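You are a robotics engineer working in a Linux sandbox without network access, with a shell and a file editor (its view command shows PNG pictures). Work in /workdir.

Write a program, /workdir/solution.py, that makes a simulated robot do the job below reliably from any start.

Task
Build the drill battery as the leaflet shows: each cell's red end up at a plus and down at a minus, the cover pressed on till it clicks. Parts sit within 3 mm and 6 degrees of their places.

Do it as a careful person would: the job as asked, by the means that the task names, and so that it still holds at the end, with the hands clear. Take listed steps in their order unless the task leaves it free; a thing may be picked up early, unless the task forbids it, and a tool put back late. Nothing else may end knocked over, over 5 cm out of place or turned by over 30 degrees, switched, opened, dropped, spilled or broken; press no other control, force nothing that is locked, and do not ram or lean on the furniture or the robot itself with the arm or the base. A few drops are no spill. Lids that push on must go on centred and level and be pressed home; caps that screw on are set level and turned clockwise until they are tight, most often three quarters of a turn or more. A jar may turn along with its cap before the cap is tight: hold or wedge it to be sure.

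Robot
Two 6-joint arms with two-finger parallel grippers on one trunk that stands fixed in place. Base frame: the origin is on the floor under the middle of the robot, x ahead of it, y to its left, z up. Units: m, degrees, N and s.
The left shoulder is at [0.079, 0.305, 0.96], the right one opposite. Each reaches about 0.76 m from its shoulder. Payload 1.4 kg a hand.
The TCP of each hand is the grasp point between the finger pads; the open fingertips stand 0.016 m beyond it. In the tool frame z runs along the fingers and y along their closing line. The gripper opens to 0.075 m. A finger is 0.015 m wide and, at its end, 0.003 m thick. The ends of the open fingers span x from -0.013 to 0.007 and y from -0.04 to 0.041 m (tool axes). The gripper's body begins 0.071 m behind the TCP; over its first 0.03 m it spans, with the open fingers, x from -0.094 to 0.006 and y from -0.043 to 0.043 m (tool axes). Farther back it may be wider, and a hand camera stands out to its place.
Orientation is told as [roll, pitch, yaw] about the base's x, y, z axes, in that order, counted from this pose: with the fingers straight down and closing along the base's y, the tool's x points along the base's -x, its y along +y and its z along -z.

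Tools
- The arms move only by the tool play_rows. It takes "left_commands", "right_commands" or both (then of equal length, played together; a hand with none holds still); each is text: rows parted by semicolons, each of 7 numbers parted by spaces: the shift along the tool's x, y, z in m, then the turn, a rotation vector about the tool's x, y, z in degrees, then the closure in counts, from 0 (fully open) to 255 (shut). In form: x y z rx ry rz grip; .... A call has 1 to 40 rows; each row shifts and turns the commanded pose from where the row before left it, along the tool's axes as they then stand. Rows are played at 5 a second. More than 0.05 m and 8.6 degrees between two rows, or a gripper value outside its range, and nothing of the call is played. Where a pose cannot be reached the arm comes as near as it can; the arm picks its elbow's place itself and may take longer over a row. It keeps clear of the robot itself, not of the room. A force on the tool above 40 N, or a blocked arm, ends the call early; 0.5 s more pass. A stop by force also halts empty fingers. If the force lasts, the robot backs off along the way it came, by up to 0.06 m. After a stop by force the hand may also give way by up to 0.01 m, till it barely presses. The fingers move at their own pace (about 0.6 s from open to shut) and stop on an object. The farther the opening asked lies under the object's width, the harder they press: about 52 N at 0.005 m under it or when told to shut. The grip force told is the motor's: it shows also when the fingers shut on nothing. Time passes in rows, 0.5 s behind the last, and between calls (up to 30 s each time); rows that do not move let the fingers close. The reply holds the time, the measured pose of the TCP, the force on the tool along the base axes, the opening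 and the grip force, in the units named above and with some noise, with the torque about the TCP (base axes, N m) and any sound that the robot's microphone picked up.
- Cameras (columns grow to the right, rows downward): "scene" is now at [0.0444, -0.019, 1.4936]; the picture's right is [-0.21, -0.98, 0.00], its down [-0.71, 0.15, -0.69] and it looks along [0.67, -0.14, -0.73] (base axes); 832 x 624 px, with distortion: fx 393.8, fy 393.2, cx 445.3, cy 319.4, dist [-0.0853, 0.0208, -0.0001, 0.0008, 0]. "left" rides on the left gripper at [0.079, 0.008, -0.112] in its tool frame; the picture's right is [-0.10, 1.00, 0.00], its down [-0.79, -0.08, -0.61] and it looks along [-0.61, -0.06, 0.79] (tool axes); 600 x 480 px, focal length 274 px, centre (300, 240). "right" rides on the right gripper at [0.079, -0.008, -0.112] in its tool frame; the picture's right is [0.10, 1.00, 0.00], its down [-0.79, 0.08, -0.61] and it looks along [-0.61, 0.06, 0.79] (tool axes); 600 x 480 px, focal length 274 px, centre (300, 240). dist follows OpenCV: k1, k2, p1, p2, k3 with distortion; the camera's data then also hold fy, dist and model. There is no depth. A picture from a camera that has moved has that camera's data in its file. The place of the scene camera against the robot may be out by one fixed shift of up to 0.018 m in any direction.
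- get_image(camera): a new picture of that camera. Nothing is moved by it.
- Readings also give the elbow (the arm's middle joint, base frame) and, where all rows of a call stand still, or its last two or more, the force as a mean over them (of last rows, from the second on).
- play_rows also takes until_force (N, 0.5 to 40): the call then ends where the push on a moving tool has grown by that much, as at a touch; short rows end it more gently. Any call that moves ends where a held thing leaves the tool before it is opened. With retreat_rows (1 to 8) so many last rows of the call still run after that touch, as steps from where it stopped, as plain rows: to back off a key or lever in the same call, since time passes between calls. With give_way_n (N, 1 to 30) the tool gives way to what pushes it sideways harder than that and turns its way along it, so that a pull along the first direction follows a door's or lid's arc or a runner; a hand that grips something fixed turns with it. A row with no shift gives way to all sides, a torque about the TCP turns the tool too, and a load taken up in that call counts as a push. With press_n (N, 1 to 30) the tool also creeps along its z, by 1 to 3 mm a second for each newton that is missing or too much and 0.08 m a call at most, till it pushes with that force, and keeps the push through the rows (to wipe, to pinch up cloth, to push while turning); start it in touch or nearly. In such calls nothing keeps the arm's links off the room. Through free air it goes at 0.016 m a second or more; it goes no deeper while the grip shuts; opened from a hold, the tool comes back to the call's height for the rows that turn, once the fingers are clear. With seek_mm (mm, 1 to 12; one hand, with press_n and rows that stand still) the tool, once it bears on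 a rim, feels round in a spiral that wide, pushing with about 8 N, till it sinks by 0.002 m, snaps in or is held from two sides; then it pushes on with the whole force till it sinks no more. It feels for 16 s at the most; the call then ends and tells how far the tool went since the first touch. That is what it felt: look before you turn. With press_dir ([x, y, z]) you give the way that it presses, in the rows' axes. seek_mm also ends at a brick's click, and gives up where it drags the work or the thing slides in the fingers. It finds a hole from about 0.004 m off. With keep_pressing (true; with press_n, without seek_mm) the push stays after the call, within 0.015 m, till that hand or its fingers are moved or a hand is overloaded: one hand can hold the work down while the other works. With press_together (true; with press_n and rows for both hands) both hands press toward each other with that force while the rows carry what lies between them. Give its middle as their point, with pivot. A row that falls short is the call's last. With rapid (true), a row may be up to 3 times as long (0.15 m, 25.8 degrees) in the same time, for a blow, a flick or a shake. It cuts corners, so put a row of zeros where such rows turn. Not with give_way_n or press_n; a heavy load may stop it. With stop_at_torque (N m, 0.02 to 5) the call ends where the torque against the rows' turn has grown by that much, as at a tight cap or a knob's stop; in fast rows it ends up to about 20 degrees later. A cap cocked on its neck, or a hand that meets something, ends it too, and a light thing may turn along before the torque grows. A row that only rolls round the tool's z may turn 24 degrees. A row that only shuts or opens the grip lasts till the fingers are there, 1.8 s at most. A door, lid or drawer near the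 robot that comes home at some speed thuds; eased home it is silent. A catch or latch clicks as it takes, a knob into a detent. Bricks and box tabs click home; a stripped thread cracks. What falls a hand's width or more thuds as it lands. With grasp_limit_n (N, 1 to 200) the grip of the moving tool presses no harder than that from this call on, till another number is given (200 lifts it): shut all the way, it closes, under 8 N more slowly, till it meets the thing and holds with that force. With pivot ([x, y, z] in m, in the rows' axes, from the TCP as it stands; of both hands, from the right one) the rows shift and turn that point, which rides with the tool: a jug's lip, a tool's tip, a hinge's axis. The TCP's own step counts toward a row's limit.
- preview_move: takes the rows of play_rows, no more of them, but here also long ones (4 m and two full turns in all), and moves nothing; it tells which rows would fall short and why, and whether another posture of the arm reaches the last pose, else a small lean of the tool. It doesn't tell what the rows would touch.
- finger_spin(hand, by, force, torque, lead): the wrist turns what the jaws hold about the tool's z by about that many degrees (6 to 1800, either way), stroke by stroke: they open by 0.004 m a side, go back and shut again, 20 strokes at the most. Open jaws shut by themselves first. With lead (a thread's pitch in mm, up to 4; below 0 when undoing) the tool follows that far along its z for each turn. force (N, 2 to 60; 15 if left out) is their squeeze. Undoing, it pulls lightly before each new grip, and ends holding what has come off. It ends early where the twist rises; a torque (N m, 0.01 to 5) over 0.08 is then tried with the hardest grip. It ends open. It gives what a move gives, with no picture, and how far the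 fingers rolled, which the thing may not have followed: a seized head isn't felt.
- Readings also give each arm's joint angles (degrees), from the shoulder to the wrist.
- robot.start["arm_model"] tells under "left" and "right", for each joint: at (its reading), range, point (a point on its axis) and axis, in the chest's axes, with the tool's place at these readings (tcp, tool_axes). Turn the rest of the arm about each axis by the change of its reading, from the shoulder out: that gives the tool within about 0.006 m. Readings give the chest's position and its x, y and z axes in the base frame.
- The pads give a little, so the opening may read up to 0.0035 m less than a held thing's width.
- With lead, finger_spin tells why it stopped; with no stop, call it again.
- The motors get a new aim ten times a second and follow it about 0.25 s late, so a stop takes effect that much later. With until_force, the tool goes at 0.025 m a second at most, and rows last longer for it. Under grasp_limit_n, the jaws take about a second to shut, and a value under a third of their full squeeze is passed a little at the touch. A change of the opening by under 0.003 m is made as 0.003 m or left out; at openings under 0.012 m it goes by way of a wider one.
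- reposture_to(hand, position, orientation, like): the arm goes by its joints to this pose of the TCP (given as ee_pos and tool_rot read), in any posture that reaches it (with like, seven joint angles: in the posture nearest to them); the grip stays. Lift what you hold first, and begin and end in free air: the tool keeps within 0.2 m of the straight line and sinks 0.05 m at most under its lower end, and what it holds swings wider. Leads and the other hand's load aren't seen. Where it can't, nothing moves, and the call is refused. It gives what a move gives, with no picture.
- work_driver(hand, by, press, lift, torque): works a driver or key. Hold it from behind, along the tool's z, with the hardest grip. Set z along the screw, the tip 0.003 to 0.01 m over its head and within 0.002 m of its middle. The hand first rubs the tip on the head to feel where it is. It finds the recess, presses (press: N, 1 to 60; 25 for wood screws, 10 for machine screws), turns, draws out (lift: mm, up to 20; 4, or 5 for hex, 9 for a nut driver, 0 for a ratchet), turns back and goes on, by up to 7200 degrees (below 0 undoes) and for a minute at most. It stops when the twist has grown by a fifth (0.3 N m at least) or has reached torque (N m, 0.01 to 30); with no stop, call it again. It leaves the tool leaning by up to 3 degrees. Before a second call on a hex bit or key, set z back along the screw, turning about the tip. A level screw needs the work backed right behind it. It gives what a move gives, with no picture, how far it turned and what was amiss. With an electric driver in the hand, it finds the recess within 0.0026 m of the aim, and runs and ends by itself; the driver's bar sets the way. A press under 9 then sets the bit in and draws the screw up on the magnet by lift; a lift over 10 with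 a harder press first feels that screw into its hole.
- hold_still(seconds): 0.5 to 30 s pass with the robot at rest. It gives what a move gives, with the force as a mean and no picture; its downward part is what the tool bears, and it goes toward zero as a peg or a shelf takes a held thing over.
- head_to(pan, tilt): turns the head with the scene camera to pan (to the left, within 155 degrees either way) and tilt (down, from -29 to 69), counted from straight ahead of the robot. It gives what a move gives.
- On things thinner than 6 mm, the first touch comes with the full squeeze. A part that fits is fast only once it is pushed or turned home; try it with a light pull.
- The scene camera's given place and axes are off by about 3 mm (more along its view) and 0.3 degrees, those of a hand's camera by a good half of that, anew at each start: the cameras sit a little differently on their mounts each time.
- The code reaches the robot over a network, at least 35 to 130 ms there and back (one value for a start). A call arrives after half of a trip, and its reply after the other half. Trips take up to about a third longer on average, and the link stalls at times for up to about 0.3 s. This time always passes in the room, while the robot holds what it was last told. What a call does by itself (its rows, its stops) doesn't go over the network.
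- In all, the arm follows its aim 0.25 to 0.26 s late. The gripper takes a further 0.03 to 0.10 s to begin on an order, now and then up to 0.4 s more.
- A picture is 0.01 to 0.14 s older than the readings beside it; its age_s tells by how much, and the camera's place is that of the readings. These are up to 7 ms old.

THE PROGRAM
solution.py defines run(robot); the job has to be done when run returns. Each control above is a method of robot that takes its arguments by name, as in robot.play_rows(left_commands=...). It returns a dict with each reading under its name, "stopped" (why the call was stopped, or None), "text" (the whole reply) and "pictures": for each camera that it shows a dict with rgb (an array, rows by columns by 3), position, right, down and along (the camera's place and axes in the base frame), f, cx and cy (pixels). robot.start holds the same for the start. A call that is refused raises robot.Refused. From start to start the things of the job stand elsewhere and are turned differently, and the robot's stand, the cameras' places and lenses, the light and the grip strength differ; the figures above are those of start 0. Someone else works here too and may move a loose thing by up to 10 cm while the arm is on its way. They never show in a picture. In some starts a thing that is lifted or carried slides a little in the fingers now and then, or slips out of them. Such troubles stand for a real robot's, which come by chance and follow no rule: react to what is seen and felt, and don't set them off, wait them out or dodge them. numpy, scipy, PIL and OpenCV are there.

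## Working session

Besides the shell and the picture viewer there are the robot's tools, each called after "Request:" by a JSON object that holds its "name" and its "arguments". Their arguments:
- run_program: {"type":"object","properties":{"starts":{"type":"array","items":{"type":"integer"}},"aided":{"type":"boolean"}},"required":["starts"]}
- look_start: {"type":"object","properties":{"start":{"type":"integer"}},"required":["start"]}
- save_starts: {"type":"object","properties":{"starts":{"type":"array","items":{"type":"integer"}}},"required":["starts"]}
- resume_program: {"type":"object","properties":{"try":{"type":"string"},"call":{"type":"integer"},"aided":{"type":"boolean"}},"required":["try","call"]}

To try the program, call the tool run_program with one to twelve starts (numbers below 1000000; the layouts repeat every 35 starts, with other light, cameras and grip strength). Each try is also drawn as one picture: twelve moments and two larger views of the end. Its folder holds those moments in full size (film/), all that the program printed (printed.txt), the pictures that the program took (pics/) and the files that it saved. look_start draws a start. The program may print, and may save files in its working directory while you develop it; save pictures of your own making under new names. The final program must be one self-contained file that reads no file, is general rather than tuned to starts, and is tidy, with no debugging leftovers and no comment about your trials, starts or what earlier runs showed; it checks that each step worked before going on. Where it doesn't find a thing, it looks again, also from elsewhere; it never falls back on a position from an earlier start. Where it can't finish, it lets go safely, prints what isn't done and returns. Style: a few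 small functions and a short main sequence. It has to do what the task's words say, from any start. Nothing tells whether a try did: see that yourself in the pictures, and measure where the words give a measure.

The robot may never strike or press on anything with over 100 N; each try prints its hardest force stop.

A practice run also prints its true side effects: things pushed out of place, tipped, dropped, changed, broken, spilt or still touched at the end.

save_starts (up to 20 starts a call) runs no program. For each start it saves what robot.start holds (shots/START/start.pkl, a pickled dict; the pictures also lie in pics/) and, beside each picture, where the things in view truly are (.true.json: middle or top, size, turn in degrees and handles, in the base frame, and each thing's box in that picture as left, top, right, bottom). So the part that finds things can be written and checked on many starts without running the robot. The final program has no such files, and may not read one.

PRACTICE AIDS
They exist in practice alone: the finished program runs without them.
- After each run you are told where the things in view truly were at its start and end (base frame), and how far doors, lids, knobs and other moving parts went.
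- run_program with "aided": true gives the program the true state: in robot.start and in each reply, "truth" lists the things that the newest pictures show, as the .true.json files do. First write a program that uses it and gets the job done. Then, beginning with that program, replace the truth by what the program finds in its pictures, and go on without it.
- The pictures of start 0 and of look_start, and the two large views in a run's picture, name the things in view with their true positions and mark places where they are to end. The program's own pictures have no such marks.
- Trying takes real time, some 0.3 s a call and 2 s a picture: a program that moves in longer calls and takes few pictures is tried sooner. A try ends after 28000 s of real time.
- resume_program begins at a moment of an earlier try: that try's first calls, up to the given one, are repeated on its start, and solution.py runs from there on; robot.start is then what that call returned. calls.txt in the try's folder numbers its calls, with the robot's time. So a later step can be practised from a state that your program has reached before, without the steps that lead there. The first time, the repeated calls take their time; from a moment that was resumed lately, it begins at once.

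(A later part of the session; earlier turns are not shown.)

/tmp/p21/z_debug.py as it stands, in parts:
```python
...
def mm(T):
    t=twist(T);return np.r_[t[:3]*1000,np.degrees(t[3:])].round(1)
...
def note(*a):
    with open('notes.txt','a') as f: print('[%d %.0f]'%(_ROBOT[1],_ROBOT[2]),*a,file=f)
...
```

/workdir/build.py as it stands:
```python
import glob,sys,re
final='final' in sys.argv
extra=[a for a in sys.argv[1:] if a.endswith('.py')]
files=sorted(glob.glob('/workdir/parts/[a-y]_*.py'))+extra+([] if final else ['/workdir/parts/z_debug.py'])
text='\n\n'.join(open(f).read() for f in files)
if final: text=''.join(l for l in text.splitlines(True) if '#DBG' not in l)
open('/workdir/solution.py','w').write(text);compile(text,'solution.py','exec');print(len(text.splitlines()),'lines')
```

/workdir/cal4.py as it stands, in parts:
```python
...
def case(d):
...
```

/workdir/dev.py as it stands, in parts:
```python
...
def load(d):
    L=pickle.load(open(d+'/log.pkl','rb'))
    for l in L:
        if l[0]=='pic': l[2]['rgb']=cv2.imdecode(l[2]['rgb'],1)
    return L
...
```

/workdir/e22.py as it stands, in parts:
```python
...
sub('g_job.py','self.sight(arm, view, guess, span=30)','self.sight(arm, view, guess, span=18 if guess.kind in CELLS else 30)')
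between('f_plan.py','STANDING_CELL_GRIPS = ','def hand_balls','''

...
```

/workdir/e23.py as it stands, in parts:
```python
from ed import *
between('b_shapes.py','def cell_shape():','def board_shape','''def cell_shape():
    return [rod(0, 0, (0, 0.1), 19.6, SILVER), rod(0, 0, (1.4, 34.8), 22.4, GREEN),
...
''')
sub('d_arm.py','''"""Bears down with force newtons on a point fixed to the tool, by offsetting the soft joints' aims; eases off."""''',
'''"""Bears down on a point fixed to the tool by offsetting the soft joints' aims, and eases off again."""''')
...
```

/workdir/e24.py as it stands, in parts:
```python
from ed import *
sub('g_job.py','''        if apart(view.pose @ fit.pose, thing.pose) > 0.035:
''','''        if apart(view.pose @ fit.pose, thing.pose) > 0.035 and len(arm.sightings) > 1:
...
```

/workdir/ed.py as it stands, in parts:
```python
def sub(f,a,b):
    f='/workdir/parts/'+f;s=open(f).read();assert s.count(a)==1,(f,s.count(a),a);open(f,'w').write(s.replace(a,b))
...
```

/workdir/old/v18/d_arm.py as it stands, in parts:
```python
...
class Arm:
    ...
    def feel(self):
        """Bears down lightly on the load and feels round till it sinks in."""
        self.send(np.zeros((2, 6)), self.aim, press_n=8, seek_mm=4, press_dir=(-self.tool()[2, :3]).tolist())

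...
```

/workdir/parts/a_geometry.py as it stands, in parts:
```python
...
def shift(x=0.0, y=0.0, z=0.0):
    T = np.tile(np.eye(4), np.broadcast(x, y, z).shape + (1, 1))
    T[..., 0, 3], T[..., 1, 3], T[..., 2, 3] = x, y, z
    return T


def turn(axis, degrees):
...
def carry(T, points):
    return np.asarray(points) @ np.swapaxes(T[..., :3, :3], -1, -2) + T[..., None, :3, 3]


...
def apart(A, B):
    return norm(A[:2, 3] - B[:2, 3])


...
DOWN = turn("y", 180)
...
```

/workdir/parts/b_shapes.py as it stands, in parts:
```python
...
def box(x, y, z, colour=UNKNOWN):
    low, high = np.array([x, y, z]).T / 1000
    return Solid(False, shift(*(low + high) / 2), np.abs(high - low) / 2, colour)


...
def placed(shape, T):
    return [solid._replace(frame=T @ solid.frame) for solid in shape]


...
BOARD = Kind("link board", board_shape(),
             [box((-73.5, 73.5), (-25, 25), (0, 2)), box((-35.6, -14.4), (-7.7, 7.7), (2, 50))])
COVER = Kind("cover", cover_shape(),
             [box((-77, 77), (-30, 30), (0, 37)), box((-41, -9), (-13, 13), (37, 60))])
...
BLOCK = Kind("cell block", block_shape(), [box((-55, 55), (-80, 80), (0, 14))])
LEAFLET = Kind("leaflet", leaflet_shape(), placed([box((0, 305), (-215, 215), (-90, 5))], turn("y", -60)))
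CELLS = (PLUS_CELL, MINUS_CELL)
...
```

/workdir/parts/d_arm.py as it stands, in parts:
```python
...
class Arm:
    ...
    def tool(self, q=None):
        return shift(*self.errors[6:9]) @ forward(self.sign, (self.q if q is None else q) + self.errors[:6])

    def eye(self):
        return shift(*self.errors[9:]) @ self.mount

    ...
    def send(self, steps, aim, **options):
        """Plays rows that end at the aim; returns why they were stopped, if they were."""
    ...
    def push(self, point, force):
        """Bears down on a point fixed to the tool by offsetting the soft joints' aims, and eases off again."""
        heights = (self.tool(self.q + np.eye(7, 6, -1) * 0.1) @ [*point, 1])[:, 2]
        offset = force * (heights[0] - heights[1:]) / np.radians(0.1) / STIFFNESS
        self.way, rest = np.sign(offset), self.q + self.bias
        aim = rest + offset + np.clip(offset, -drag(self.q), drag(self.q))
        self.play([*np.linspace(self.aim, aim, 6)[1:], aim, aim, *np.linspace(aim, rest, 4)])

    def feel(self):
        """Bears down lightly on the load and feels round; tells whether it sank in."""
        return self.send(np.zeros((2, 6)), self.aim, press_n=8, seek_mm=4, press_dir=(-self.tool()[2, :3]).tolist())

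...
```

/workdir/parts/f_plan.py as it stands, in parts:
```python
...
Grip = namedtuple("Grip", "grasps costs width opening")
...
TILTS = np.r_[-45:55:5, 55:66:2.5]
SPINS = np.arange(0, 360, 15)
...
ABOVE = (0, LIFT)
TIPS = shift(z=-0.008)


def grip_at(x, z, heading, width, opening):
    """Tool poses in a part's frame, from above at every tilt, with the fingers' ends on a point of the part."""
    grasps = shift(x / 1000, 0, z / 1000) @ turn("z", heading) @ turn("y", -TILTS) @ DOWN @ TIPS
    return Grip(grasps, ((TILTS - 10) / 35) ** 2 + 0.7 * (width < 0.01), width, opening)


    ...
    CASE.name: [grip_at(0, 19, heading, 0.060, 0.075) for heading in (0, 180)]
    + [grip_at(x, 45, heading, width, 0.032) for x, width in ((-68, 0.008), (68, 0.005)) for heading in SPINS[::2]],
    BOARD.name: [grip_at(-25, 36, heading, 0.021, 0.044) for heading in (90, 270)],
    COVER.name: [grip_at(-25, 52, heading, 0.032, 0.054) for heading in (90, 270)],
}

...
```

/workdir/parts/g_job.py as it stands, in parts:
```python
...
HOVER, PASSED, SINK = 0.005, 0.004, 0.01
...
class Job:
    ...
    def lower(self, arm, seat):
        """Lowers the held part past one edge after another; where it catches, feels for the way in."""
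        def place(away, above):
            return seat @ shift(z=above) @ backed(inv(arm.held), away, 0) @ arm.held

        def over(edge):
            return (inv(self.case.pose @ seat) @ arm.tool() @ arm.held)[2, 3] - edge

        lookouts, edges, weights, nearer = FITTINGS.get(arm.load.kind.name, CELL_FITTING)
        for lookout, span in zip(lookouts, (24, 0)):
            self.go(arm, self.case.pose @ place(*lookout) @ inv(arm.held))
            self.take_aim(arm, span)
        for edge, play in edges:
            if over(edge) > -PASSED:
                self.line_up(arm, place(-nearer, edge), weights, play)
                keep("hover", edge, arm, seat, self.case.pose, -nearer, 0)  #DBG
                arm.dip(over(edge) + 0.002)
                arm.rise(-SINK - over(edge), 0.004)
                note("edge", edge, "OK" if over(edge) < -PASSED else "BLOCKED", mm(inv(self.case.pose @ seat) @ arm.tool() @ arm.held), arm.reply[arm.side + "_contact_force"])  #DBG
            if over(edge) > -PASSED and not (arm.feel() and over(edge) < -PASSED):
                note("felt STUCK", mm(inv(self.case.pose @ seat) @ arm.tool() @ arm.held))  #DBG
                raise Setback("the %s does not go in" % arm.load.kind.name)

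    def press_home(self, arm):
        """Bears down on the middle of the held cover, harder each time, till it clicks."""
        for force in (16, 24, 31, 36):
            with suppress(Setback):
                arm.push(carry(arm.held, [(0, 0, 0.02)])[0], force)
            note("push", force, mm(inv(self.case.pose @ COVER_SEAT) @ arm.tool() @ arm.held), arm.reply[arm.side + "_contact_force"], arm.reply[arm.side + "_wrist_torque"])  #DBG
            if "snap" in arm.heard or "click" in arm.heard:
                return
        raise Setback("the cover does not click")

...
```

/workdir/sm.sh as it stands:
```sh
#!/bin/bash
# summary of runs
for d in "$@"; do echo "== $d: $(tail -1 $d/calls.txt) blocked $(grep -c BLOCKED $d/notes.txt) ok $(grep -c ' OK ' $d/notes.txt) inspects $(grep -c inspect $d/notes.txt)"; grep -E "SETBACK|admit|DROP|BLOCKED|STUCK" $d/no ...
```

```bash
cd /workdir && python - <<'EOF'
from ed import *
sub('b_shapes.py','placed([box((0, 305), (-215, 215), (-90, 5))]','placed([box((25, 305), (-215, 215), (-90, 5))]')
sub('f_plan.py','''def grip_at(x, z, heading, width, opening):
    """Tool poses in a part's frame, from above at every tilt, with the fingers' ends on a point of the part."""
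    grasps = shift(x / 1000, 0, z / 1000) @ turn("z", heading) @ turn("y", -TILTS) @ DOWN @ TIPS
    return Grip(grasps, ((TILTS - 10) / 35) ** 2 + 0.7 * (width < 0.01), width, opening)
''','''def grip_at(x, z, heading, width, opening, surcharge=0):
    """Tool poses in a part's frame, from above at every tilt, with the fingers' ends on a point of the part."""
    grasps = shift(x / 1000, 0, z / 1000) @ turn("z", heading) @ turn("y", -TILTS) @ DOWN @ TIPS
    return Grip(grasps, ((TILTS - 10) / 35) ** 2 + surcharge, width, opening)
''')
sub('f_plan.py','''    + [grip_at(x, 45, heading, width, 0.032) for x, width in ((-68, 0.008), (68, 0.005)) for heading in SPINS[::2]],
    BOARD.name: [grip_at(-25, 36, heading, 0.021, 0.044) for heading in (90, 270)],
    COVER.name: [grip_at(-25, 52, heading, 0.032, 0.054) for heading in (90, 270)],
''','''    + [grip_at(x, 45, heading, width, 0.032, 0.7) for x, width in POSTS for heading in SPINS[::2]],
    BOARD.name: [grip_at(-25, 36, heading, 0.021, 0.044, HIDING) for heading in (90, 270)],
    COVER.name: [grip_at(-25, 52, heading, 0.032, 0.054, HIDING) for heading in (90, 270)],
''')
sub('f_plan.py','''TIPS = shift(z=-0.008)
''','''TIPS = shift(z=-0.008)
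POSTS = ((-68, 0.008), (68, 0.005))
HIDING = ((5 - TILTS).clip(0) / 12) ** 2  # at such tilts a wide part hides the case from the hand's camera
''')
sub('g_job.py','''        def over(edge):
            return (inv(self.case.pose @ seat) @ arm.tool() @ arm.held)[2, 3] - edge
''','''        def where():
            return inv(self.case.pose @ seat) @ arm.tool() @ arm.held

        def over(edge):
            return where()[2, 3] - edge
''')
sub('g_job.py','''            if over(edge) > -PASSED and not (arm.feel() and over(edge) < -PASSED):
                note("felt STUCK", mm(inv(self.case.pose @ seat) @ arm.tool() @ arm.held))  #DBG
''','''            if over(edge) > -PASSED and apart(where(), np.eye(4)) < 0.005:
                arm.feel()
                note("felt", mm(where()))  #DBG
            if over(edge) > -PASSED or apart(where(), np.eye(4)) > 0.012:
                note("STUCK", mm(where()))  #DBG
''')
sub('d_arm.py','''        """Bears down lightly on the load and feels round; tells whether it sank in."""
        return self.send(''','''        """Bears down lightly on the load and feels round till it sinks in."""
        self.send(''')
sub('g_job.py','''        """Bears down on the middle of the held cover, harder each time, till it clicks."""
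        for force in (16, 24, 31, 36):
            with suppress(Setback):
                arm.push(carry(arm.held, [(0, 0, 0.02)])[0], force)
''','''        """Bears down on the held cover, harder each time and then also towards either end, till it clicks."""
        for force, along in [(16, 0), (24, 0), *product((31, 34), (0, 0.02, -0.02))]:
            with suppress(Setback):
                arm.push(carry(arm.held, [(along, 0, 0.02)])[0], force)
''')
EOF
python build.py; (python t18.py 0 1 2 3 4 5 6 7 8 9 > v/p1.txt 2>&1 &) ; python t18.py 10 11 12 13 14 15 16 17 18 19 > v/p2.txt 2>&1; sleep 20; cat v/p1.txt v/p2.txt | sed -e 's/|.* \([^ ]* *[^ ]* *[^ ]*s\)$/| \1/'; python -c "
import pickle;print(list(pickle.load(open('v/worlds.pkl','rb'))))"
```

```text
1536 lines
0: (2s) | 4s
1: r1.2/15/78  -> [467.   2.]  (4s) | 7s
2: l1.3/25/70  -> [479. -40.]  (3s) | 6s
3: r1.5/35/92  -> [ 547. -120.]  (2s) | 10s
4: (4s) | 7s
5: (8s) | 11s
6: r1.3/25/70  -> [470.  -7.]  (4s) | 7s
7: l0.9/10/84  -> [443.   3.]  (4s) | 8s
8: r0.8/10/76  -> [463. -59.]  (5s) | 8s
9: r0.9/15/78  -> [487.  -3.]  (5s) | 8s
10: l1.0/15/67  -> [515.  42.]  (3s) | 5s
11: r1.1/20/61  -> [520. -77.]  (2s) | 4s
13: l1.6/30/60  -> [473.  93.]  (3s) | 7s
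14: r0.8/10/111  -> [ 374. -127.]  (6s) | 10s
15: (11s) | 15s
17: l1.8/40/62  -> [536. 101.]  (3s) | 7s
18: l0.9/10/104  -> [394.  37.]  (8s) | 12s
19: r0.9/15/106  -> [ 487. -141.]  (4s) | 9s
[0, 1, 2, 3, 4, 5, 6, 7, 8, 9, 10, 11, 13, 14, 15, 17, 18, 19]
```

```bash
cd /workdir && cat v/p1.txt v/p2.txt | sed -e 's/ \+/ /g' | awk -F'|' '{n=split($2,a," "); s=""; for(i=11;i<=n;i++) s=s" "a[i]; print substr($1,1,3), s}'
```

```text
0:   l2.4/50/58 r0.7/25/84 4s
1:   l0.7/25/73 r0.9/25/77 7s
2:   r0.6/20/77 r0.6/25/86 6s
3:   -33.] r1.7/30/80 l0.5/20/62 -> [510. 21.] r1.7/30/70 l2.6/55/104 -> [509. -33.] r1.9/30/58 r1.0/25/65 r2.3/0/62 10s
4:   l1.8/40/57 r0.5/15/92 7s
5:   l1.6/5/64 r0.6/15/88 11s
6:   l0.7/20/67 r0.8/30/83 7s
7:   l0.6/15/73 r0.7/20/79 8s
8:   r0.6/20/80 r0.6/25/88 8s
9:   l0.8/25/68 r1.0/30/75 8s
10:  l0.7/25/73 l0.9/30/82 5s
11:  l0.7/10/69 -> [430. 43.] r0.6/25/78 r0.8/30/87 4s
13:  l0.6/20/75 l0.7/25/83 7s
14:  r0.4/10/103 r0.6/5/98 10s
15:  l2.1/-5/84 l1.5/5/80 15s
17:  -> [500. 14.] l1.7/30/63 l1.5/0/61 l1.3/35/72 7s
18:  l0.9/0/80 l1.0/10/92 12s
19:  -> [452. -56.] r1.4/20/66 r0.6/5/80 r0.9/5/83 9s
```

```bash
cd /workdir && mkdir -p old/v23 && cp parts/*.py old/v23/ && python build.py && awk 'length>120 && !/#DBG/' parts/[a-y]*.py
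```

```text
1536 lines
```

Request:
{"name": "run_program", "arguments": {"starts": [79,80,81,82,83,86,87,88,89,120], "aided": true}}

```text
start 79: the program ran to its end; ended at 624 s after 370 calls; force stops 0; side effects: none; picture: runs/029_start79/film.png
truly, at the start (base frame, m): battery case middle [0.508, 0.038, 0.771], turned 50.0 degrees; battery cell middle [0.474, 0.33, 0.765], turned 87.0 degrees; battery cell middle [0.472, 0.275, 0.765], turned 87.0 degrees; battery cell middle [0.469, 0.22, 0.765], turned 87.0 degrees; battery cell middle [0.57, 0.302, 0.761], turned -36.0 degrees; battery cell middle [0.625, 0.235, 0.761], turned 25.0 degrees; battery cell middle [0.475, -0.155, 0.765], turned 90.0 degrees; battery cell middle [0.475, -0.21, 0.765], turned 90.0 degrees; battery cell middle [0.475, -0.265, 0.765], turned 90.0 degrees; battery cell middle [0.535, -0.155, 0.765], turned 90.0 degrees; battery cell middle [0.598, -0.238, 0.761], turned -12.0 degrees; link board middle [0.373, 0.295, 0.765], turned 94.0 degrees; battery cover middle [0.362, -0.103, 0.77], turned -90.0 degrees; cell block middle [0.505, -0.21, 0.748], turned -90.0 degrees; cell block middle [0.502, 0.274, 0.748], turned -93.0 degrees; punch box middle [0.28, -0.54, 0.748], turned -4.0 degrees
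truly, at the end (base frame, m): battery case middle [0.496, 0.035, 0.771], turned -29.0 degrees; battery cell middle [0.48, 0.058, 0.768], turned 58.0 degrees; battery cell middle [0.502, 0.046, 0.768], turned 59.0 degrees; battery cell middle [0.458, 0.07, 0.768], turned 93.0 degrees; battery cell middle [0.525, 0.034, 0.768], turned -65.0 degrees; battery cell middle [0.546, 0.022, 0.768], turned 92.0 degrees; link board middle [0.496, 0.034, 0.815], turned -29.0 degrees; battery cover middle [0.496, 0.035, 0.796], turned -29.0 degrees; punch box middle [0.28, -0.54, 0.748], turned -4.0 degrees; brown mailer left inner wall middle [0.298, -0.642, 0.741], turned to -0.0 degrees (shut 90.0, open 0.0); brown mailer left wall top middle [0.298, -0.674, 0.741], turned to -0.0 degrees (shut 90.0, open 0.0); brown mailer left front ear middle [0.223, -0.72, 0.741], turned to -0.0 degrees (shut 90.0, open 0.0); brown mailer left outer wall middle [0.298, -0.707, 0.741], turned to -0.0 degrees (shut 90.0, open 0.0); brown mailer left back ear middle [0.373, -0.72, 0.741], turned to 0.0 degrees (shut 90.0, open 0.0); brown mailer front wall middle [0.221, -0.815, 0.741], turned to 0.0 degrees (shut 90.0, open 0.0); brown mailer left lid wing middle [0.45, -0.727, 0.741], turned to 0.0 degrees (shut 90.0, open 0.0)
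truly, parts that move: brown mailer left lid wing turns from 90 (shut) to 0 (open) degrees: 0 at the start, 0 to 0 on the way, 0 at the end; brown mailer left inner wall turns from 90 (shut) to 0 (open) degrees: -0 at the start, -0 to -0 on the way, -0 at the end; brown mailer left wall top turns from 90 (shut) to 0 (open) degrees: -0 at the start, -0 to -0 on the way, -0 at the end; brown mailer left front ear turns from 90 (shut) to 0 (open) degrees: -0 at the start, -0 to -0 on the way, -0 at the end; brown mailer left outer wall turns from 90 (shut) to 0 (open) degrees: -0 at the start, -0 to -0 on the way, -0 at the end; brown mailer left back ear turns from 90 (shut) to 0 (open) degrees: 0 at the start, 0 to 0 on the way, 0 at the end; brown mailer front wall turns from 90 (shut) to 0 (open) degrees: 0 at the start, 0 to 0 on the way, 0 at the end

start 80: the program ran to its end; ended at 702 s after 403 calls; force stops 1, the hardest at 43 N; side effects: none; picture: runs/029_start80/film.png
truly, at the start (base frame, m): battery case middle [0.492, 0.082, 0.771], turned 6.0 degrees; battery cell middle [0.438, 0.347, 0.761], turned 163.0 degrees; battery cell middle [0.511, 0.322, 0.765], turned 91.0 degrees; battery cell middle [0.512, 0.267, 0.765], turned 91.0 degrees; battery cell middle [0.635, 0.434, 0.761], turned 1.0 degrees; battery cell middle [0.654, 0.305, 0.761], turned 24.0 degrees; battery cell middle [0.518, -0.15, 0.765], turned 93.0 degrees; battery cell middle [0.485, -0.221, 0.761], turned -119.0 degrees; battery cell middle [0.524, -0.26, 0.765], turned 93.0 degrees; battery cell middle [0.578, -0.147, 0.765], turned 93.0 degrees; battery cell middle [0.648, -0.202, 0.761], turned 88.0 degrees; link board middle [0.421, 0.223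, 0.765], turned -86.0 degrees; battery cover middle [0.412, -0.081, 0.77], turned -97.0 degrees; punch box middle [0.33, -0.49, 0.748], turned -4.0 degrees; brown mailer left inner wall middle [0.348, -0.592, 0.741], turned to -0.0 degrees (shut 90.0, open 0.0); brown mailer left wall top middle [0.348, -0.624, 0.741], turned to -0.0 degrees (shut 90.0, open 0.0)
truly, at the end (base frame, m): battery case middle [0.52, 0.059, 0.771], turned -89.0 degrees; link board middle [0.521, 0.059, 0.815], turned -89.0 degrees; battery cover middle [0.52, 0.059, 0.796], turned -89.0 degrees; punch box middle [0.33, -0.49, 0.748], turned -4.0 degrees; brown mailer left inner wall middle [0.348, -0.592, 0.741], turned to -0.0 degrees (shut 90.0, open 0.0); brown mailer left wall top middle [0.348, -0.624, 0.741], turned to -0.0 degrees (shut 90.0, open 0.0); brown mailer left front ear middle [0.273, -0.669, 0.741], turned to -0.0 degrees (shut 90.0, open 0.0); brown mailer left outer wall middle [0.348, -0.657, 0.741], turned to -0.0 degrees (shut 90.0, open 0.0); brown mailer left back ear middle [0.424, -0.669, 0.741], turned to 0.0 degrees (shut 90.0, open 0.0); brown mailer front wall middle [0.272, -0.765, 0.741], turned to 0.0 degrees (shut 90.0, open 0.0); brown mailer middle [0.348, -0.765, 0.741], turned -90.0 degrees; brown mailer left lid wing middle [0.5, -0.677, 0.741], turned to 0.0 degrees (shut 90.0, open 0.0); cell block middle [0.541, 0.323, 0.748], turned -89.0 degrees; brown mailer back wall middle [0.425, -0.765, 0.741], turned to -0.0 degrees (shut 90.0, open 0.0)
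truly, parts that move: brown mailer left inner wall turns from 90 (shut) to 0 (open) degrees: -0 at the start, -0 to -0 on the way, -0 at the end; brown mailer left wall top turns from 90 (shut) to 0 (open) degrees: -0 at the start, -0 to -0 on the way, -0 at the end; brown mailer left lid wing turns from 90 (shut) to 0 (open) degrees: 0 at the start, 0 to 0 on the way, 0 at the end; brown mailer left front ear turns from 90 (shut) to 0 (open) degrees: -0 at the start, -0 to -0 on the way, -0 at the end; brown mailer left outer wall turns from 90 (shut) to 0 (open) degrees: -0 at the start, -0 to -0 on the way, -0 at the end; brown mailer left back ear turns from 90 (shut) to 0 (open) degrees: 0 at the start, 0 to 0 on the way, 0 at the end; brown mailer front wall turns from 90 (shut) to 0 (open) degrees: 0 at the start, 0 to 0 on the way, 0 at the end; brown mailer back wall turns from 90 (shut) to 0 (open) degrees: -0 at the start, -0 to -0 on the way, -0 at the end

start 81: the program ran to its end; ended at 1824 s after 753 calls; force stops 0; side effects: none; picture: runs/029_start81/film.png
truly, at the start (base frame, m): battery case middle [0.573, -0.105, 0.771], turned -177.0 degrees; battery cell middle [0.592, 0.346, 0.761], turned -119.0 degrees; battery cell middle [0.514, 0.225, 0.765], turned 88.0 degrees; battery cell middle [0.513, 0.171, 0.765], turned 88.0 degrees; battery cell middle [0.576, 0.278, 0.765], turned 88.0 degrees; battery cell middle [0.652, 0.175, 0.761], turned 76.0 degrees; battery cell middle [0.529, -0.247, 0.765], turned 77.0 degrees; battery cell middle [0.516, -0.3, 0.765], turned 77.0 degrees; battery cell middle [0.504, -0.354, 0.765], turned 77.0 degrees; battery cell middle [0.587, -0.26, 0.765], turned 77.0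 degrees; battery cell middle [0.696, -0.29, 0.761], turned -51.0 degrees; link board middle [0.427, 0.22, 0.765], turned -95.0 degrees; battery cover middle [0.406, -0.147, 0.77], turned 99.0 degrees; punch box middle [0.33, -0.59, 0.748], turned -4.0 degrees; brown mailer left inner wall middle [0.348, -0.692, 0.741], turned to -0.0 degrees (shut 90.0, open 0.0); brown mailer left wall top middle [0.348, -0.724, 0.741], turned to -0.0 degrees (shut 90.0, open 0.0)
truly, at the end (base frame, m): battery case middle [0.516, -0.041, 0.771], turned 106.0 degrees; battery cell middle [0.528, -0.038, 0.768], turned -163.0 degrees; battery cell middle [0.504, -0.044, 0.768], turned 73.0 degrees; battery cell middle [0.49, 0.004, 0.768], turned -12.0 degrees; battery cell middle [0.498, -0.021, 0.768], turned 119.0 degrees; battery cell middle [0.514, 0.01, 0.768], turned 47.0 degrees; battery cell middle [0.521, -0.014, 0.768], turned 74.0 degrees; battery cell middle [0.511, -0.068, 0.768], turned 162.0 degrees; battery cell middle [0.517, -0.093, 0.768], turned 63.0 degrees; battery cell middle [0.535, -0.061, 0.768], turned 56.0 degrees; battery cell middle [0.542, -0.086, 0.768], turned -19.0 degrees; link board middle [0.516, -0.042, 0.815], turned 106.0 degrees; battery cover middle [0.516, -0.041, 0.796], turned 106.0 degrees; punch box middle [0.33, -0.59, 0.748], turned -4.0 degrees; brown mailer left inner wall middle [0.348, -0.692, 0.741], turned to -0.0 degrees (shut 90.0, open 0.0); brown mailer left wall top middle [0.348, -0.724, 0.741], turned to -0.0 degrees (shut 90.0, open 0.0)
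truly, parts that move: brown mailer left inner wall turns from 90 (shut) to 0 (open) degrees: -0 at the start, -0 to -0 on the way, -0 at the end; brown mailer left wall top turns from 90 (shut) to 0 (open) degrees: -0 at the start, -0 to -0 on the way, -0 at the end; brown mailer left outer wall turns from 90 (shut) to 0 (open) degrees: -0 at the start, -0 to -0 on the way, -0 at the end; brown mailer left front ear turns from 90 (shut) to 0 (open) degrees: -0 at the start, -0 to -0 on the way, -0 at the end

start 82: the program ran to its end; ended at 672 s after 371 calls; force stops 0; side effects: none; picture: runs/029_start82/film.png
truly, at the start (base frame, m): battery case middle [0.446, -0.071, 0.771], turned -13.0 degrees; battery cell middle [0.44, 0.308, 0.761], turned -37.0 degrees; battery cell middle [0.467, 0.173, 0.765], turned 94.0 degrees; battery cell middle [0.471, 0.118, 0.765], turned 94.0 degrees; battery cell middle [0.371, 0.309, 0.761], turned 40.0 degrees; battery cell middle [0.639, 0.181, 0.761], turned -122.0 degrees; battery cell middle [0.465, -0.303, 0.765], turned 89.0 degrees; battery cell middle [0.464, -0.358, 0.765], turned 89.0 degrees; battery cell middle [0.463, -0.413, 0.765], turned 89.0 degrees; battery cell middle [0.525, -0.305, 0.765], turned 89.0 degrees; battery cell middle [0.511, -0.242, 0.761], turned -16.0 degrees; link board middle [0.381, 0.157, 0.765], turned -78.0 degrees; battery cover middle [0.355, -0.233, 0.77], turned 90.0 degrees; cell block middle [0.494, -0.359, 0.748], turned -91.0 degrees; cell block middle [0.497, 0.175, 0.748], turned -86.0 degrees; small grindstone middle [0.44, 0.675, 0.748], turned -90.0 degrees
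truly, at the end (base frame, m): battery case middle [0.473, -0.071, 0.771], turned 90.0 degrees; battery cell middle [0.486, -0.096, 0.768], turned 63.0 degrees; battery cell middle [0.486, -0.046, 0.768], turned 80.0 degrees; battery cell middle [0.486, -0.02, 0.768], turned -6.0 degrees; battery cell middle [0.486, -0.071, 0.768], turned -170.0 degrees; battery cell middle [0.461, -0.021, 0.768], turned 165.0 degrees; battery cell middle [0.461, -0.045, 0.768], turned 63.0 degrees; link board middle [0.473, -0.07, 0.815], turned 90.0 degrees; battery cover middle [0.473, -0.071, 0.796], turned 90.0 degrees; punch box middle [0.28, -0.64, 0.748], turned -4.0 degrees; brown mailer left inner wall middle [0.298, -0.742, 0.741], turned to -0.0 degrees (shut 90.0, open 0.0); small grindstone middle [0.44, 0.675, 0.748], turned -90.0 degrees; brown mailer left wall top middle [0.298, -0.774, 0.741], turned to -0.0 degrees (shut 90.0, open 0.0); cell block middle [0.493, -0.359, 0.748], turned -91.0 degrees; hand crank middle [0.54, 0.611, 0.79], turned 90.0 degrees; brown mailer left outer wall middle [0.298, -0.807, 0.741], turned to -0.0 degrees (shut 90.0, open 0.0)
truly, parts that move: brown mailer left inner wall turns from 90 (shut) to 0 (open) degrees: -0 at the start, -0 to -0 on the way, -0 at the end; brown mailer left wall top turns from 90 (shut) to 0 (open) degrees: -0 at the start, -0 to -0 on the way, -0 at the end; brown mailer left outer wall turns from 90 (shut) to 0 (open) degrees: -0 at the start, -0 to -0 on the way, -0 at the end

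start 83: the program ran to its end; ended at 619 s after 351 calls; force stops 0; side effects: none; picture: runs/029_start83/film.png
truly, at the start (base frame, m): battery case middle [0.538, 0.068, 0.771], turned -112.0 degrees; battery cell middle [0.369, 0.441, 0.761], turned 94.0 degrees; battery cell middle [0.475, 0.33, 0.765], turned 90.0 degrees; battery cell middle [0.475, 0.275, 0.765], turned 90.0 degrees; battery cell middle [0.609, 0.363, 0.761], turned -44.0 degrees; battery cell middle [0.535, 0.33, 0.765], turned 90.0 degrees; battery cell middle [0.458, -0.106, 0.765], turned 89.0 degrees; battery cell middle [0.457, -0.161, 0.765], turned 89.0 degrees; battery cell middle [0.455, -0.216, 0.765], turned 89.0 degrees; battery cell middle [0.518, -0.108, 0.765], turned 89.0 degrees; battery cell middle [0.578, -0.091, 0.761], turned -138.0 degrees; link board middle [0.382, 0.185, 0.765], turned 69.0 degrees; battery cover middle [0.361, -0.067, 0.77], turned 76.0 degrees; cell block middle [0.487, -0.162, 0.748], turned -91.0 degrees; punch box middle [0.28, -0.49, 0.748], turned -4.0 degrees; cell block middle [0.505, 0.33, 0.748], turned -90.0 degrees
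truly, at the end (base frame, m): battery case middle [0.462, 0.091, 0.771], turned 90.0 degrees; link board middle [0.462, 0.09, 0.815], turned 90.0 degrees; battery cover middle [0.462, 0.091, 0.796], turned 91.0 degrees; punch box middle [0.28, -0.49, 0.748], turned -4.0 degrees; brown mailer left inner wall middle [0.298, -0.592, 0.741], turned to -0.0 degrees (shut 90.0, open 0.0); brown mailer left wall top middle [0.298, -0.624, 0.741], turned to -0.0 degrees (shut 90.0, open 0.0); brown mailer left front ear middle [0.223, -0.669, 0.741], turned to -0.0 degrees (shut 90.0, open 0.0); brown mailer left outer wall middle [0.298, -0.657, 0.741], turned to -0.0 degrees (shut 90.0, open 0.0); brown mailer left back ear middle [0.374, -0.669, 0.741], turned to 0.0 degrees (shut 90.0, open 0.0); brown mailer front wall middle [0.222, -0.765, 0.741], turned to 0.0 degrees (shut 90.0, open 0.0); brown mailer middle [0.298, -0.765, 0.741], turned -90.0 degrees; brown mailer left lid wing middle [0.45, -0.677, 0.741], turned to 0.0 degrees (shut 90.0, open 0.0); cell block middle [0.504, 0.33, 0.748], turned -90.0 degrees; brown mailer back wall middle [0.375, -0.765, 0.741], turned to -0.0 degrees (shut 90.0, open 0.0); brown mailer lid middle [0.451, -0.765, 0.741], turned to -0.0 degrees (shut 90.0, open 0.0)
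truly, parts that move: brown mailer left inner wall turns from 90 (shut) to 0 (open) degrees: -0 at the start, -0 to -0 on the way, -0 at the end; brown mailer left wall top turns from 90 (shut) to 0 (open) degrees: -0 at the start, -0 to -0 on the way, -0 at the end; brown mailer left outer wall turns from 90 (shut) to 0 (open) degrees: -0 at the start, -0 to -0 on the way, -0 at the end; brown mailer left front ear turns from 90 (shut) to 0 (open) degrees: -0 at the start, -0 to -0 on the way, -0 at the end; brown mailer left back ear turns from 90 (shut) to 0 (open) degrees: 0 at the start, 0 to 0 on the way, 0 at the end; brown mailer front wall turns from 90 (shut) to 0 (open) degrees: 0 at the start, 0 to 0 on the way, 0 at the end; brown mailer left lid wing turns from 90 (shut) to 0 (open) degrees: 0 at the start, 0 to 0 on the way, 0 at the end; brown mailer back wall turns from 90 (shut) to 0 (open) degrees: -0 at the start, -0 to -0 on the way, -0 at the end

start 86: the program ran to its end; ended at 595 s after 363 calls; force stops 0; side effects: none; picture: runs/029_start86/film.png
truly, at the start (base frame, m): battery case middle [0.517, 0.071, 0.771], turned 102.0 degrees; battery cell middle [0.397, 0.4, 0.761], turned -100.0 degrees; battery cell middle [0.464, 0.279, 0.765], turned 89.0 degrees; battery cell middle [0.463, 0.224, 0.765], turned 89.0 degrees; battery cell middle [0.666, 0.314, 0.761], turned 58.0 degrees; battery cell middle [0.593, 0.219, 0.761], turned -155.0 degrees; battery cell middle [0.469, -0.161, 0.765], turned 105.0 degrees; battery cell middle [0.483, -0.214, 0.765], turned 105.0 degrees; battery cell middle [0.498, -0.267, 0.765], turned 105.0 degrees; battery cell middle [0.527, -0.145, 0.765], turned 105.0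 degrees; battery cell middle [0.62, -0.259, 0.761], turned -102.0 degrees; link board middle [0.365, 0.152, 0.765], turned -74.0 degrees; battery cover middle [0.384, -0.178, 0.77], turned -84.0 degrees; punch box middle [0.28, -0.54, 0.748], turned -4.0 degrees; brown mailer left inner wall middle [0.298, -0.642, 0.741], turned to -0.0 degrees (shut 90.0, open 0.0); brown mailer left wall top middle [0.298, -0.674, 0.741], turned to -0.0 degrees (shut 90.0, open 0.0)
truly, at the end (base frame, m): battery case middle [0.49, -0.023, 0.771], turned -29.0 degrees; battery cell middle [0.474, 0.0, 0.768], turned -143.0 degrees; battery cell middle [0.496, -0.012, 0.768], turned 75.0 degrees; battery cell middle [0.527, -0.059, 0.768], turned -1.0 degrees; battery cell middle [0.518, -0.024, 0.768], turned -171.0 degrees; battery cell middle [0.54, -0.037, 0.768], turned 121.0 degrees; battery cell middle [0.441, -0.009, 0.768], turned -161.0 degrees; battery cell middle [0.462, -0.021, 0.768], turned 105.0 degrees; battery cell middle [0.505, -0.046, 0.768], turned 92.0 degrees; battery cell middle [0.484, -0.034, 0.768], turned -87.0 degrees; link board middle [0.49, -0.023, 0.815], turned -30.0 degrees; battery cover middle [0.49, -0.023, 0.796], turned -29.0 degrees; punch box middle [0.28, -0.54, 0.748], turned -4.0 degrees; brown mailer left inner wall middle [0.298, -0.642, 0.741], turned to -0.0 degrees (shut 90.0, open 0.0); brown mailer left wall top middle [0.298, -0.674, 0.741], turned to -0.0 degrees (shut 90.0, open 0.0); brown mailer left front ear middle [0.223, -0.719, 0.741], turned to -0.0 degrees (shut 90.0, open 0.0)
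truly, parts that move: brown mailer left inner wall turns from 90 (shut) to 0 (open) degrees: -0 at the start, -0 to -0 on the way, -0 at the end; brown mailer left wall top turns from 90 (shut) to 0 (open) degrees: -0 at the start, -0 to -0 on the way, -0 at the end; brown mailer left front ear turns from 90 (shut) to 0 (open) degrees: -0 at the start, -0 to -0 on the way, -0 at the end

start 87: the program ran to its end; ended at 662 s after 379 calls; force stops 0; side effects: none; picture: runs/029_start87/film.png
truly, at the start (base frame, m): battery case middle [0.537, 0.024, 0.771], turned -164.0 degrees; battery cell middle [0.398, 0.379, 0.761], turned 107.0 degrees; battery cell middle [0.515, 0.285, 0.765], turned 90.0 degrees; battery cell middle [0.515, 0.23, 0.765], turned 90.0 degrees; battery cell middle [0.559, 0.425, 0.761], turned 179.0 degrees; battery cell middle [0.657, 0.389, 0.761], turned 35.0 degrees; battery cell middle [0.519, -0.154, 0.765], turned 90.0 degrees; battery cell middle [0.519, -0.209, 0.765], turned 90.0 degrees; battery cell middle [0.519, -0.264, 0.765], turned 90.0 degrees; battery cell middle [0.579, -0.154, 0.765], turned 90.0 degrees; battery cell middle [0.778, -0.197, 0.761], turned -113.0 degrees; link board middle [0.421, 0.245, 0.765], turned 77.0 degrees; battery cover middle [0.418, -0.164, 0.77], turned -99.0 degrees; punch box middle [0.33, -0.54, 0.748], turned -4.0 degrees; brown mailer left inner wall middle [0.348, -0.642, 0.741], turned to -0.0 degrees (shut 90.0, open 0.0); brown mailer left wall top middle [0.348, -0.674, 0.741], turned to -0.0 degrees (shut 90.0, open 0.0)
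truly, at the end (base frame, m): battery case middle [0.538, 0.096, 0.771], turned -45.0 degrees; link board middle [0.538, 0.096, 0.815], turned -45.0 degrees; battery cover middle [0.538, 0.096, 0.796], turned -45.0 degrees; punch box middle [0.33, -0.54, 0.748], turned -4.0 degrees; brown mailer left inner wall middle [0.348, -0.642, 0.741], turned to -0.0 degrees (shut 90.0, open 0.0); brown mailer left wall top middle [0.348, -0.674, 0.741], turned to -0.0 degrees (shut 90.0, open 0.0); brown mailer left front ear middle [0.273, -0.72, 0.741], turned to -0.0 degrees (shut 90.0, open 0.0); brown mailer left outer wall middle [0.348, -0.707, 0.741], turned to -0.0 degrees (shut 90.0, open 0.0); brown mailer left back ear middle [0.423, -0.72, 0.741], turned to 0.0 degrees (shut 90.0, open 0.0); brown mailer front wall middle [0.271, -0.815, 0.741], turned to 0.0 degrees (shut 90.0, open 0.0); brown mailer middle [0.348, -0.815, 0.741], turned -90.0 degrees
truly, parts that move: brown mailer left inner wall turns from 90 (shut) to 0 (open) degrees: -0 at the start, -0 to -0 on the way, -0 at the end; brown mailer left wall top turns from 90 (shut) to 0 (open) degrees: -0 at the start, -0 to -0 on the way, -0 at the end; brown mailer left front ear turns from 90 (shut) to 0 (open) degrees: -0 at the start, -0 to -0 on the way, -0 at the end; brown mailer left back ear turns from 90 (shut) to 0 (open) degrees: 0 at the start, 0 to 0 on the way, 0 at the end; brown mailer left outer wall turns from 90 (shut) to 0 (open) degrees: -0 at the start, -0 to -0 on the way, -0 at the end; brown mailer front wall turns from 90 (shut) to 0 (open) degrees: 0 at the start, 0 to 0 on the way, 0 at the end

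start 88: the program ran to its end; ended at 596 s after 341 calls; force stops 0; side effects: none; picture: runs/029_start88/film.png
truly, at the start (base frame, m): battery case middle [0.384, -0.053, 0.771], turned -85.0 degrees; battery cell middle [0.371, 0.359, 0.761], turned 129.0 degrees; battery cell middle [0.341, 0.225, 0.765], turned 82.0 degrees; battery cell middle [0.333, 0.171, 0.765], turned 82.0 degrees; battery cell middle [0.457, 0.35, 0.761], turned -77.0 degrees; battery cell middle [0.486, 0.177, 0.761], turned 93.0 degrees; battery cell middle [0.414, -0.244, 0.765], turned 89.0 degrees; battery cell middle [0.329, -0.288, 0.761], turned -131.0 degrees; battery cell middle [0.412, -0.354, 0.765], turned 89.0 degrees; battery cell middle [0.474, -0.244, 0.765], turned 89.0 degrees; battery cell middle [0.473, -0.299, 0.765], turned 89.0 degrees; link board middle [0.256, 0.268, 0.765], turned 92.0 degrees; battery cover middle [0.271, -0.092, 0.77], turned 111.0 degrees; cell block middle [0.371, 0.221, 0.748], turned -98.0 degrees; cell block middle [0.443, -0.299, 0.748], turned -91.0 degrees; hand crank middle [0.44, 0.661, 0.79], turned 90.0 degrees
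truly, at the end (base frame, m): battery case middle [0.386, 0.045, 0.771], turned -29.0 degrees; link board middle [0.386, 0.045, 0.815], turned -29.0 degrees; battery cover middle [0.386, 0.045, 0.796], turned -29.0 degrees; punch box middle [0.18, -0.59, 0.748], turned -4.0 degrees; brown mailer left inner wall middle [0.198, -0.692, 0.741], turned to -0.0 degrees (shut 90.0, open 0.0); hand crank middle [0.44, 0.661, 0.79], turned 90.0 degrees; brown mailer left wall top middle [0.198, -0.724, 0.741], turned to -0.0 degrees (shut 90.0, open 0.0); small grindstone middle [0.34, 0.725, 0.748], turned -90.0 degrees; brown mailer left outer wall middle [0.198, -0.757, 0.741], turned to -0.0 degrees (shut 90.0, open 0.0); cell block middle [0.441, -0.299, 0.748], turned -91.0 degrees; tool rest middle [0.44, 0.742, 0.786], turned -90.0 degrees; brown mailer left back ear middle [0.273, -0.77, 0.741], turned to 0.0 degrees (shut 90.0, open 0.0); brown mailer left front ear middle [0.123, -0.77, 0.741], turned to -0.0 degrees (shut 90.0, open 0.0); cell block middle [0.372, 0.22, 0.748], turned -98.0 degrees; brown mailer left lid wing middle [0.35, -0.777, 0.741], turned to 0.0 degrees (shut 90.0, open 0.0); peg block middle [0.44, 0.75, 0.758], turned -90.0 degrees
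truly, parts that move: brown mailer left inner wall turns from 90 (shut) to 0 (open) degrees: -0 at the start, -0 to -0 on the way, -0 at the end; brown mailer left wall top turns from 90 (shut) to 0 (open) degrees: -0 at the start, -0 to -0 on the way, -0 at the end; brown mailer left outer wall turns from 90 (shut) to 0 (open) degrees: -0 at the start, -0 to -0 on the way, -0 at the end; brown mailer left back ear turns from 90 (shut) to 0 (open) degrees: 0 at the start, 0 to 0 on the way, 0 at the end; brown mailer left front ear turns from 90 (shut) to 0 (open) degrees: -0 at the start, -0 to -0 on the way, -0 at the end; brown mailer left lid wing turns from 90 (shut) to 0 (open) degrees: 0 at the start, 0 to 0 on the way, 0 at the end

start 89: the program ran to its end; ended at 628 s after 355 calls; force stops 0; side effects: none; picture: runs/029_start89/film.png
truly, at the start (base frame, m): battery case middle [0.541, -0.089, 0.771], turned 78.0 degrees; battery cell middle [0.486, 0.224, 0.761], turned -56.0 degrees; battery cell middle [0.475, 0.13, 0.765], turned 90.0 degrees; battery cell middle [0.475, 0.075, 0.765], turned 90.0 degrees; battery cell middle [0.685, 0.156, 0.761], turned 39.0 degrees; battery cell middle [0.67, 0.1, 0.761], turned -108.0 degrees; battery cell middle [0.477, -0.298, 0.765], turned 91.0 degrees; battery cell middle [0.438, -0.369, 0.761], turned 146.0 degrees; battery cell middle [0.537, -0.297, 0.765], turned 91.0 degrees; battery cell middle [0.651, -0.426, 0.761], turned -126.0 degrees; link board middle [0.379, -0.021, 0.765], turned 71.0 degrees; battery cover middle [0.367, -0.328, 0.77], turned -95.0 degrees; cell block middle [0.508, -0.352, 0.748], turned -89.0 degrees; small grindstone middle [0.44,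 0.625, 0.748], turned -90.0 degrees; tool rest middle [0.54, 0.642, 0.786], turned -90.0 degrees; cell block middle [0.505, 0.13, 0.748], turned -90.0 degrees
truly, at the end (base frame, m): battery case middle [0.483, -0.143, 0.771], turned 29.0 degrees; battery cell middle [0.445, -0.178, 0.768], turned -87.0 degrees; battery cell middle [0.467, -0.166, 0.768], turned 24.0 degrees; battery cell middle [0.489, -0.154, 0.768], turned 22.0 degrees; battery cell middle [0.533, -0.13, 0.768], turned -79.0 degrees; battery cell middle [0.433, -0.155, 0.768], turned 152.0 degrees; battery cell middle [0.455, -0.144, 0.768], turned -170.0 degrees; battery cell middle [0.477, -0.132, 0.768], turned 135.0 degrees; battery cell middle [0.521, -0.109, 0.768], turned 91.0 degrees; link board middle [0.483, -0.143, 0.815], turned 28.0 degrees; battery cover middle [0.483, -0.143, 0.796], turned 29.0 degrees; punch box middle [0.28, -0.69, 0.748], turned -4.0 degrees; small grindstone middle [0.44, 0.625, 0.748], turned -90.0 degrees; hand crank middle [0.54, 0.561, 0.79], turned 90.0 degrees; brown mailer left inner wall middle [0.298, -0.792, 0.741], turned to -0.0 degrees (shut 90.0, open 0.0); cell block middle [0.507, -0.352, 0.748], turned -89.0 degrees
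truly, parts that move: brown mailer left inner wall turns from 90 (shut) to 0 (open) degrees: -0 at the start, -0 to -0 on the way, -0 at the end

start 120: the program ran to its end; ended at 600 s after 343 calls; force stops 0; side effects: none; picture: runs/029_start120/film.png
truly, at the start (base frame, m): battery case middle [0.409, 0.051, 0.771], turned 124.0 degrees; battery cell middle [0.274, 0.321, 0.761], turned 57.0 degrees; battery cell middle [0.375, 0.23, 0.765], turned 90.0 degrees; battery cell middle [0.375, 0.175, 0.765], turned 90.0 degrees; battery cell middle [0.327, 0.344, 0.761], turned -27.0 degrees; battery cell middle [0.539, 0.306, 0.761], turned -80.0 degrees; battery cell middle [0.383, -0.191, 0.765], turned 92.0 degrees; battery cell middle [0.385, -0.246, 0.765], turned 92.0 degrees; battery cell middle [0.386, -0.301, 0.765], turned 92.0 degrees; battery cell middle [0.443, -0.189, 0.765], turned 92.0 degrees; battery cell middle [0.533, -0.273, 0.761], turned -155.0 degrees; link board middle [0.254, 0.098, 0.765], turned -86.0 degrees; battery cover middle [0.287, -0.139, 0.77], turned -78.0 degrees; cell block middle [0.405, 0.23, 0.748], turned -90.0 degrees; cell block middle [0.415, -0.245, 0.748], turned -88.0 degrees; leaflet middle [0.621, 0.016, 0.873], turned -86.0 degrees
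truly, at the end (base frame, m): battery case middle [0.409, 0.051, 0.771], turned 124.0 degrees; link board middle [0.408, 0.051, 0.815], turned 124.0 degrees; battery cover middle [0.409, 0.051, 0.796], turned 124.0 degrees; punch box middle [0.18, -0.59, 0.748], turned -4.0 degrees; brown mailer left inner wall middle [0.198, -0.692, 0.741], turned to -0.0 degrees (shut 90.0, open 0.0); brown mailer left wall top middle [0.198, -0.724, 0.741], turned to -0.0 degrees (shut 90.0, open 0.0); hand crank middle [0.44, 0.661, 0.79], turned 90.0 degrees; brown mailer left outer wall middle [0.198, -0.757, 0.741], turned to -0.0 degrees (shut 90.0, open 0.0); brown mailer left back ear middle [0.273, -0.77, 0.741], turned to 0.0 degrees (shut 90.0, open 0.0); brown mailer left front ear middle [0.123, -0.77, 0.741], turned to -0.0 degrees (shut 90.0, open 0.0); cell block middle [0.405, 0.23, 0.748], turned -90.0 degrees; brown mailer left lid wing middle [0.35, -0.777, 0.741], turned to 0.0 degrees (shut 90.0, open 0.0); cell block middle [0.415, -0.246, 0.748], turned -88.0 degrees; peg block middle [0.44, 0.75, 0.758], turned -90.0 degrees
truly, parts that move: brown mailer left back ear turns from 90 (shut) to 0 (open) degrees: 0 at the start, 0 to 0 on the way, 0 at the end; brown mailer left lid wing turns from 90 (shut) to 0 (open) degrees: 0 at the start, 0 to 0 on the way, 0 at the end; brown mailer left inner wall turns from 90 (shut) to 0 (open) degrees: -0 at the start, -0 to -0 on the way, -0 at the end; brown mailer left wall top turns from 90 (shut) to 0 (open) degrees: -0 at the start, -0 to -0 on the way, -0 at the end; brown mailer left outer wall turns from 90 (shut) to 0 (open) degrees: -0 at the start, -0 to -0 on the way, -0 at the end; brown mailer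 left front ear turns from 90 (shut) to 0 (open) degrees: -0 at the start, -0 to -0 on the way, -0 at the end
```

```bash
cd /workdir; N=30 ./sm.sh runs/029_*; grep -h "TEXT stopped" runs/029_*/notes.txt | cut -c1-200
```

```text
== runs/029_start120: 343 600.0 s play_rows blocked 0 ok 24 inspects 12
== runs/029_start79: 370 624.1 s play_rows blocked 0 ok 24 inspects 12
== runs/029_start80: 403 701.7 s play_rows blocked 1 ok 23 inspects 12
[18 49] SETBACK a part has been moved
[325 556] edge 0.0258 BLOCKED [-2.5 -0.9 24.7 -0.1  0.8 -1.2] [-1.0, 1.7, 6.9]
[339 591] SETBACK the left arm stopped in row 2 (left hand): the force on the tool passed its limit at 43 N (the readings are from after the stop); th
== runs/029_start81: 753 1823.9 s play_rows blocked 4 ok 28 inspects 18
[110 206] edge 0.0258 BLOCKED [-0.8  1.8 22.4  1.3  0.  -2.4] [4.0, 0.3, 8.0]
[132 262] edge 0.043 BLOCKED [ 9.4 10.3 47.8  2.9 -2.5 -1.7] [3.1, -1.3, 7.5]
[132 262] STUCK [ 9.4 10.3 47.8  2.9 -2.5 -1.7]
[132 262] SETBACK the cell with its red end up does not go in
[144 296] edge 0.043 BLOCKED [11.8  2.5 48.1  0.8 -3.5 -0. ] [-2.0, 1.9, 7.2]
[144 296] STUCK [11.8  2.5 48.1  0.8 -3.5 -0. ]
[144 296] SETBACK the cell with its red end up does not go in
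[175 367] edge 0.043 BLOCKED [  6.1 -14.2  47.9  -2.7  -1.7  -1.2] [1.0, 0.4, 5.9]
[175 367] STUCK [  6.1 -14.2  47.9  -2.7  -1.7  -1.2]
[175 367] SETBACK the cell with its red end up does not go in
[247 504] SETBACK the cell with its red end down cannot be lined up
[274 582] SETBACK the cell with its red end down does not sit in its place
[288 642] admit cell with its red end down [ 509.3  -16.5  790.4  146.6 -104.4   -0. ] 0.046930711907681624
[288 642] admit cell with its red end down [489.    3.1 776.5 -23.7  62.8  -8.3] 0.02966655005117422
[317 768] SETBACK the case is not where it was
[346 854] SETBACK the cell with its red end down does not sit in its place
[362 918] SETBACK the case is not where it was
[376 980] admit cell with its red end down [538.2 -51.2 785.2 -73.2 -56.9 -48.4] 0.028554269043144502
[380 1001] admit cell with its red end down [517.9 184.4 752.3   0.    0.    0. ] 0.013103359977785806
[434 1136] admit cell with its red end up [ 548.9   -5.6  768.4   14.9  114.7 -108.7] 0.03918512058537931
[434 1136] admit cell with its red end up [499.3  95.9 742.  -76.5  45.6 -46.8] 0.018128990638648222
[440 1168] SETBACK the cell with its red end up is not where it was
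[454 1227] admit cell with its red end up [533.6  -7.9 783.8  73.1 -70.   78.1] 0.027855188937511592
[570 1455] SETBACK the fingers do not get down to the cell with its red end down
[602 1541] SETBACK the cell with its red end down is not seen in the hand
== runs/029_start82: 371 671.8 s play_rows blocked 2 ok 22 inspects 12
[344 591] edge 0.0394 BLOCKED [ 0.2 -1.5 38.9 -0.  -0.2 -0.1] [5.4, 2.5, 10.4]
[345 608] STUCK [ 1.1 -6.2 40.7 -4.9 -1.6  0.1]
[345 608] SETBACK the cover does not go in
[359 644] edge 0.0394 BLOCKED [ 0.   0.4 39.4 -0.1 -0.  -0. ] [5.4, 3.0, 10.5]
== runs/029_start83: 351 619.3 s play_rows blocked 0 ok 24 inspects 12
== runs/029_start86: 363 594.6 s play_rows blocked 0 ok 24 inspects 12
== runs/029_start87: 379 661.7 s play_rows blocked 1 ok 23 inspects 12
[158 265] edge 0.0258 BLOCKED [-1.8 -0.3 25.2  0.3  0.3 -2.9] [-1.0, 0.7, 8.1]
[296 511] SETBACK the fingers missed the cell with its red end up
== runs/029_start88: 341 595.8 s play_rows blocked 0 ok 24 inspects 12
== runs/029_start89: 355 627.8 s play_rows blocked 0 ok 24 inspects 12
[339 591] TEXT stopped in row 2 (left hand): the force on the tool passed its limit at 43 N (the readings are from after the stop); the commanded pose is now the measured one ['stops so far: 1, the ha
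[360 649] TEXT stopped in row 2 (right hand): it sank and bears again, or is held from two sides; the commanded pose is now the measured one ['the right tool went since the first touch: [-0.0007, -0.0
[159 270] TEXT stopped in row 2 (left hand): it sank and bears again, or is held from two sides; the commanded pose is now the measured one ['the left tool went since the first touch: [0.0012, -0.0028
```

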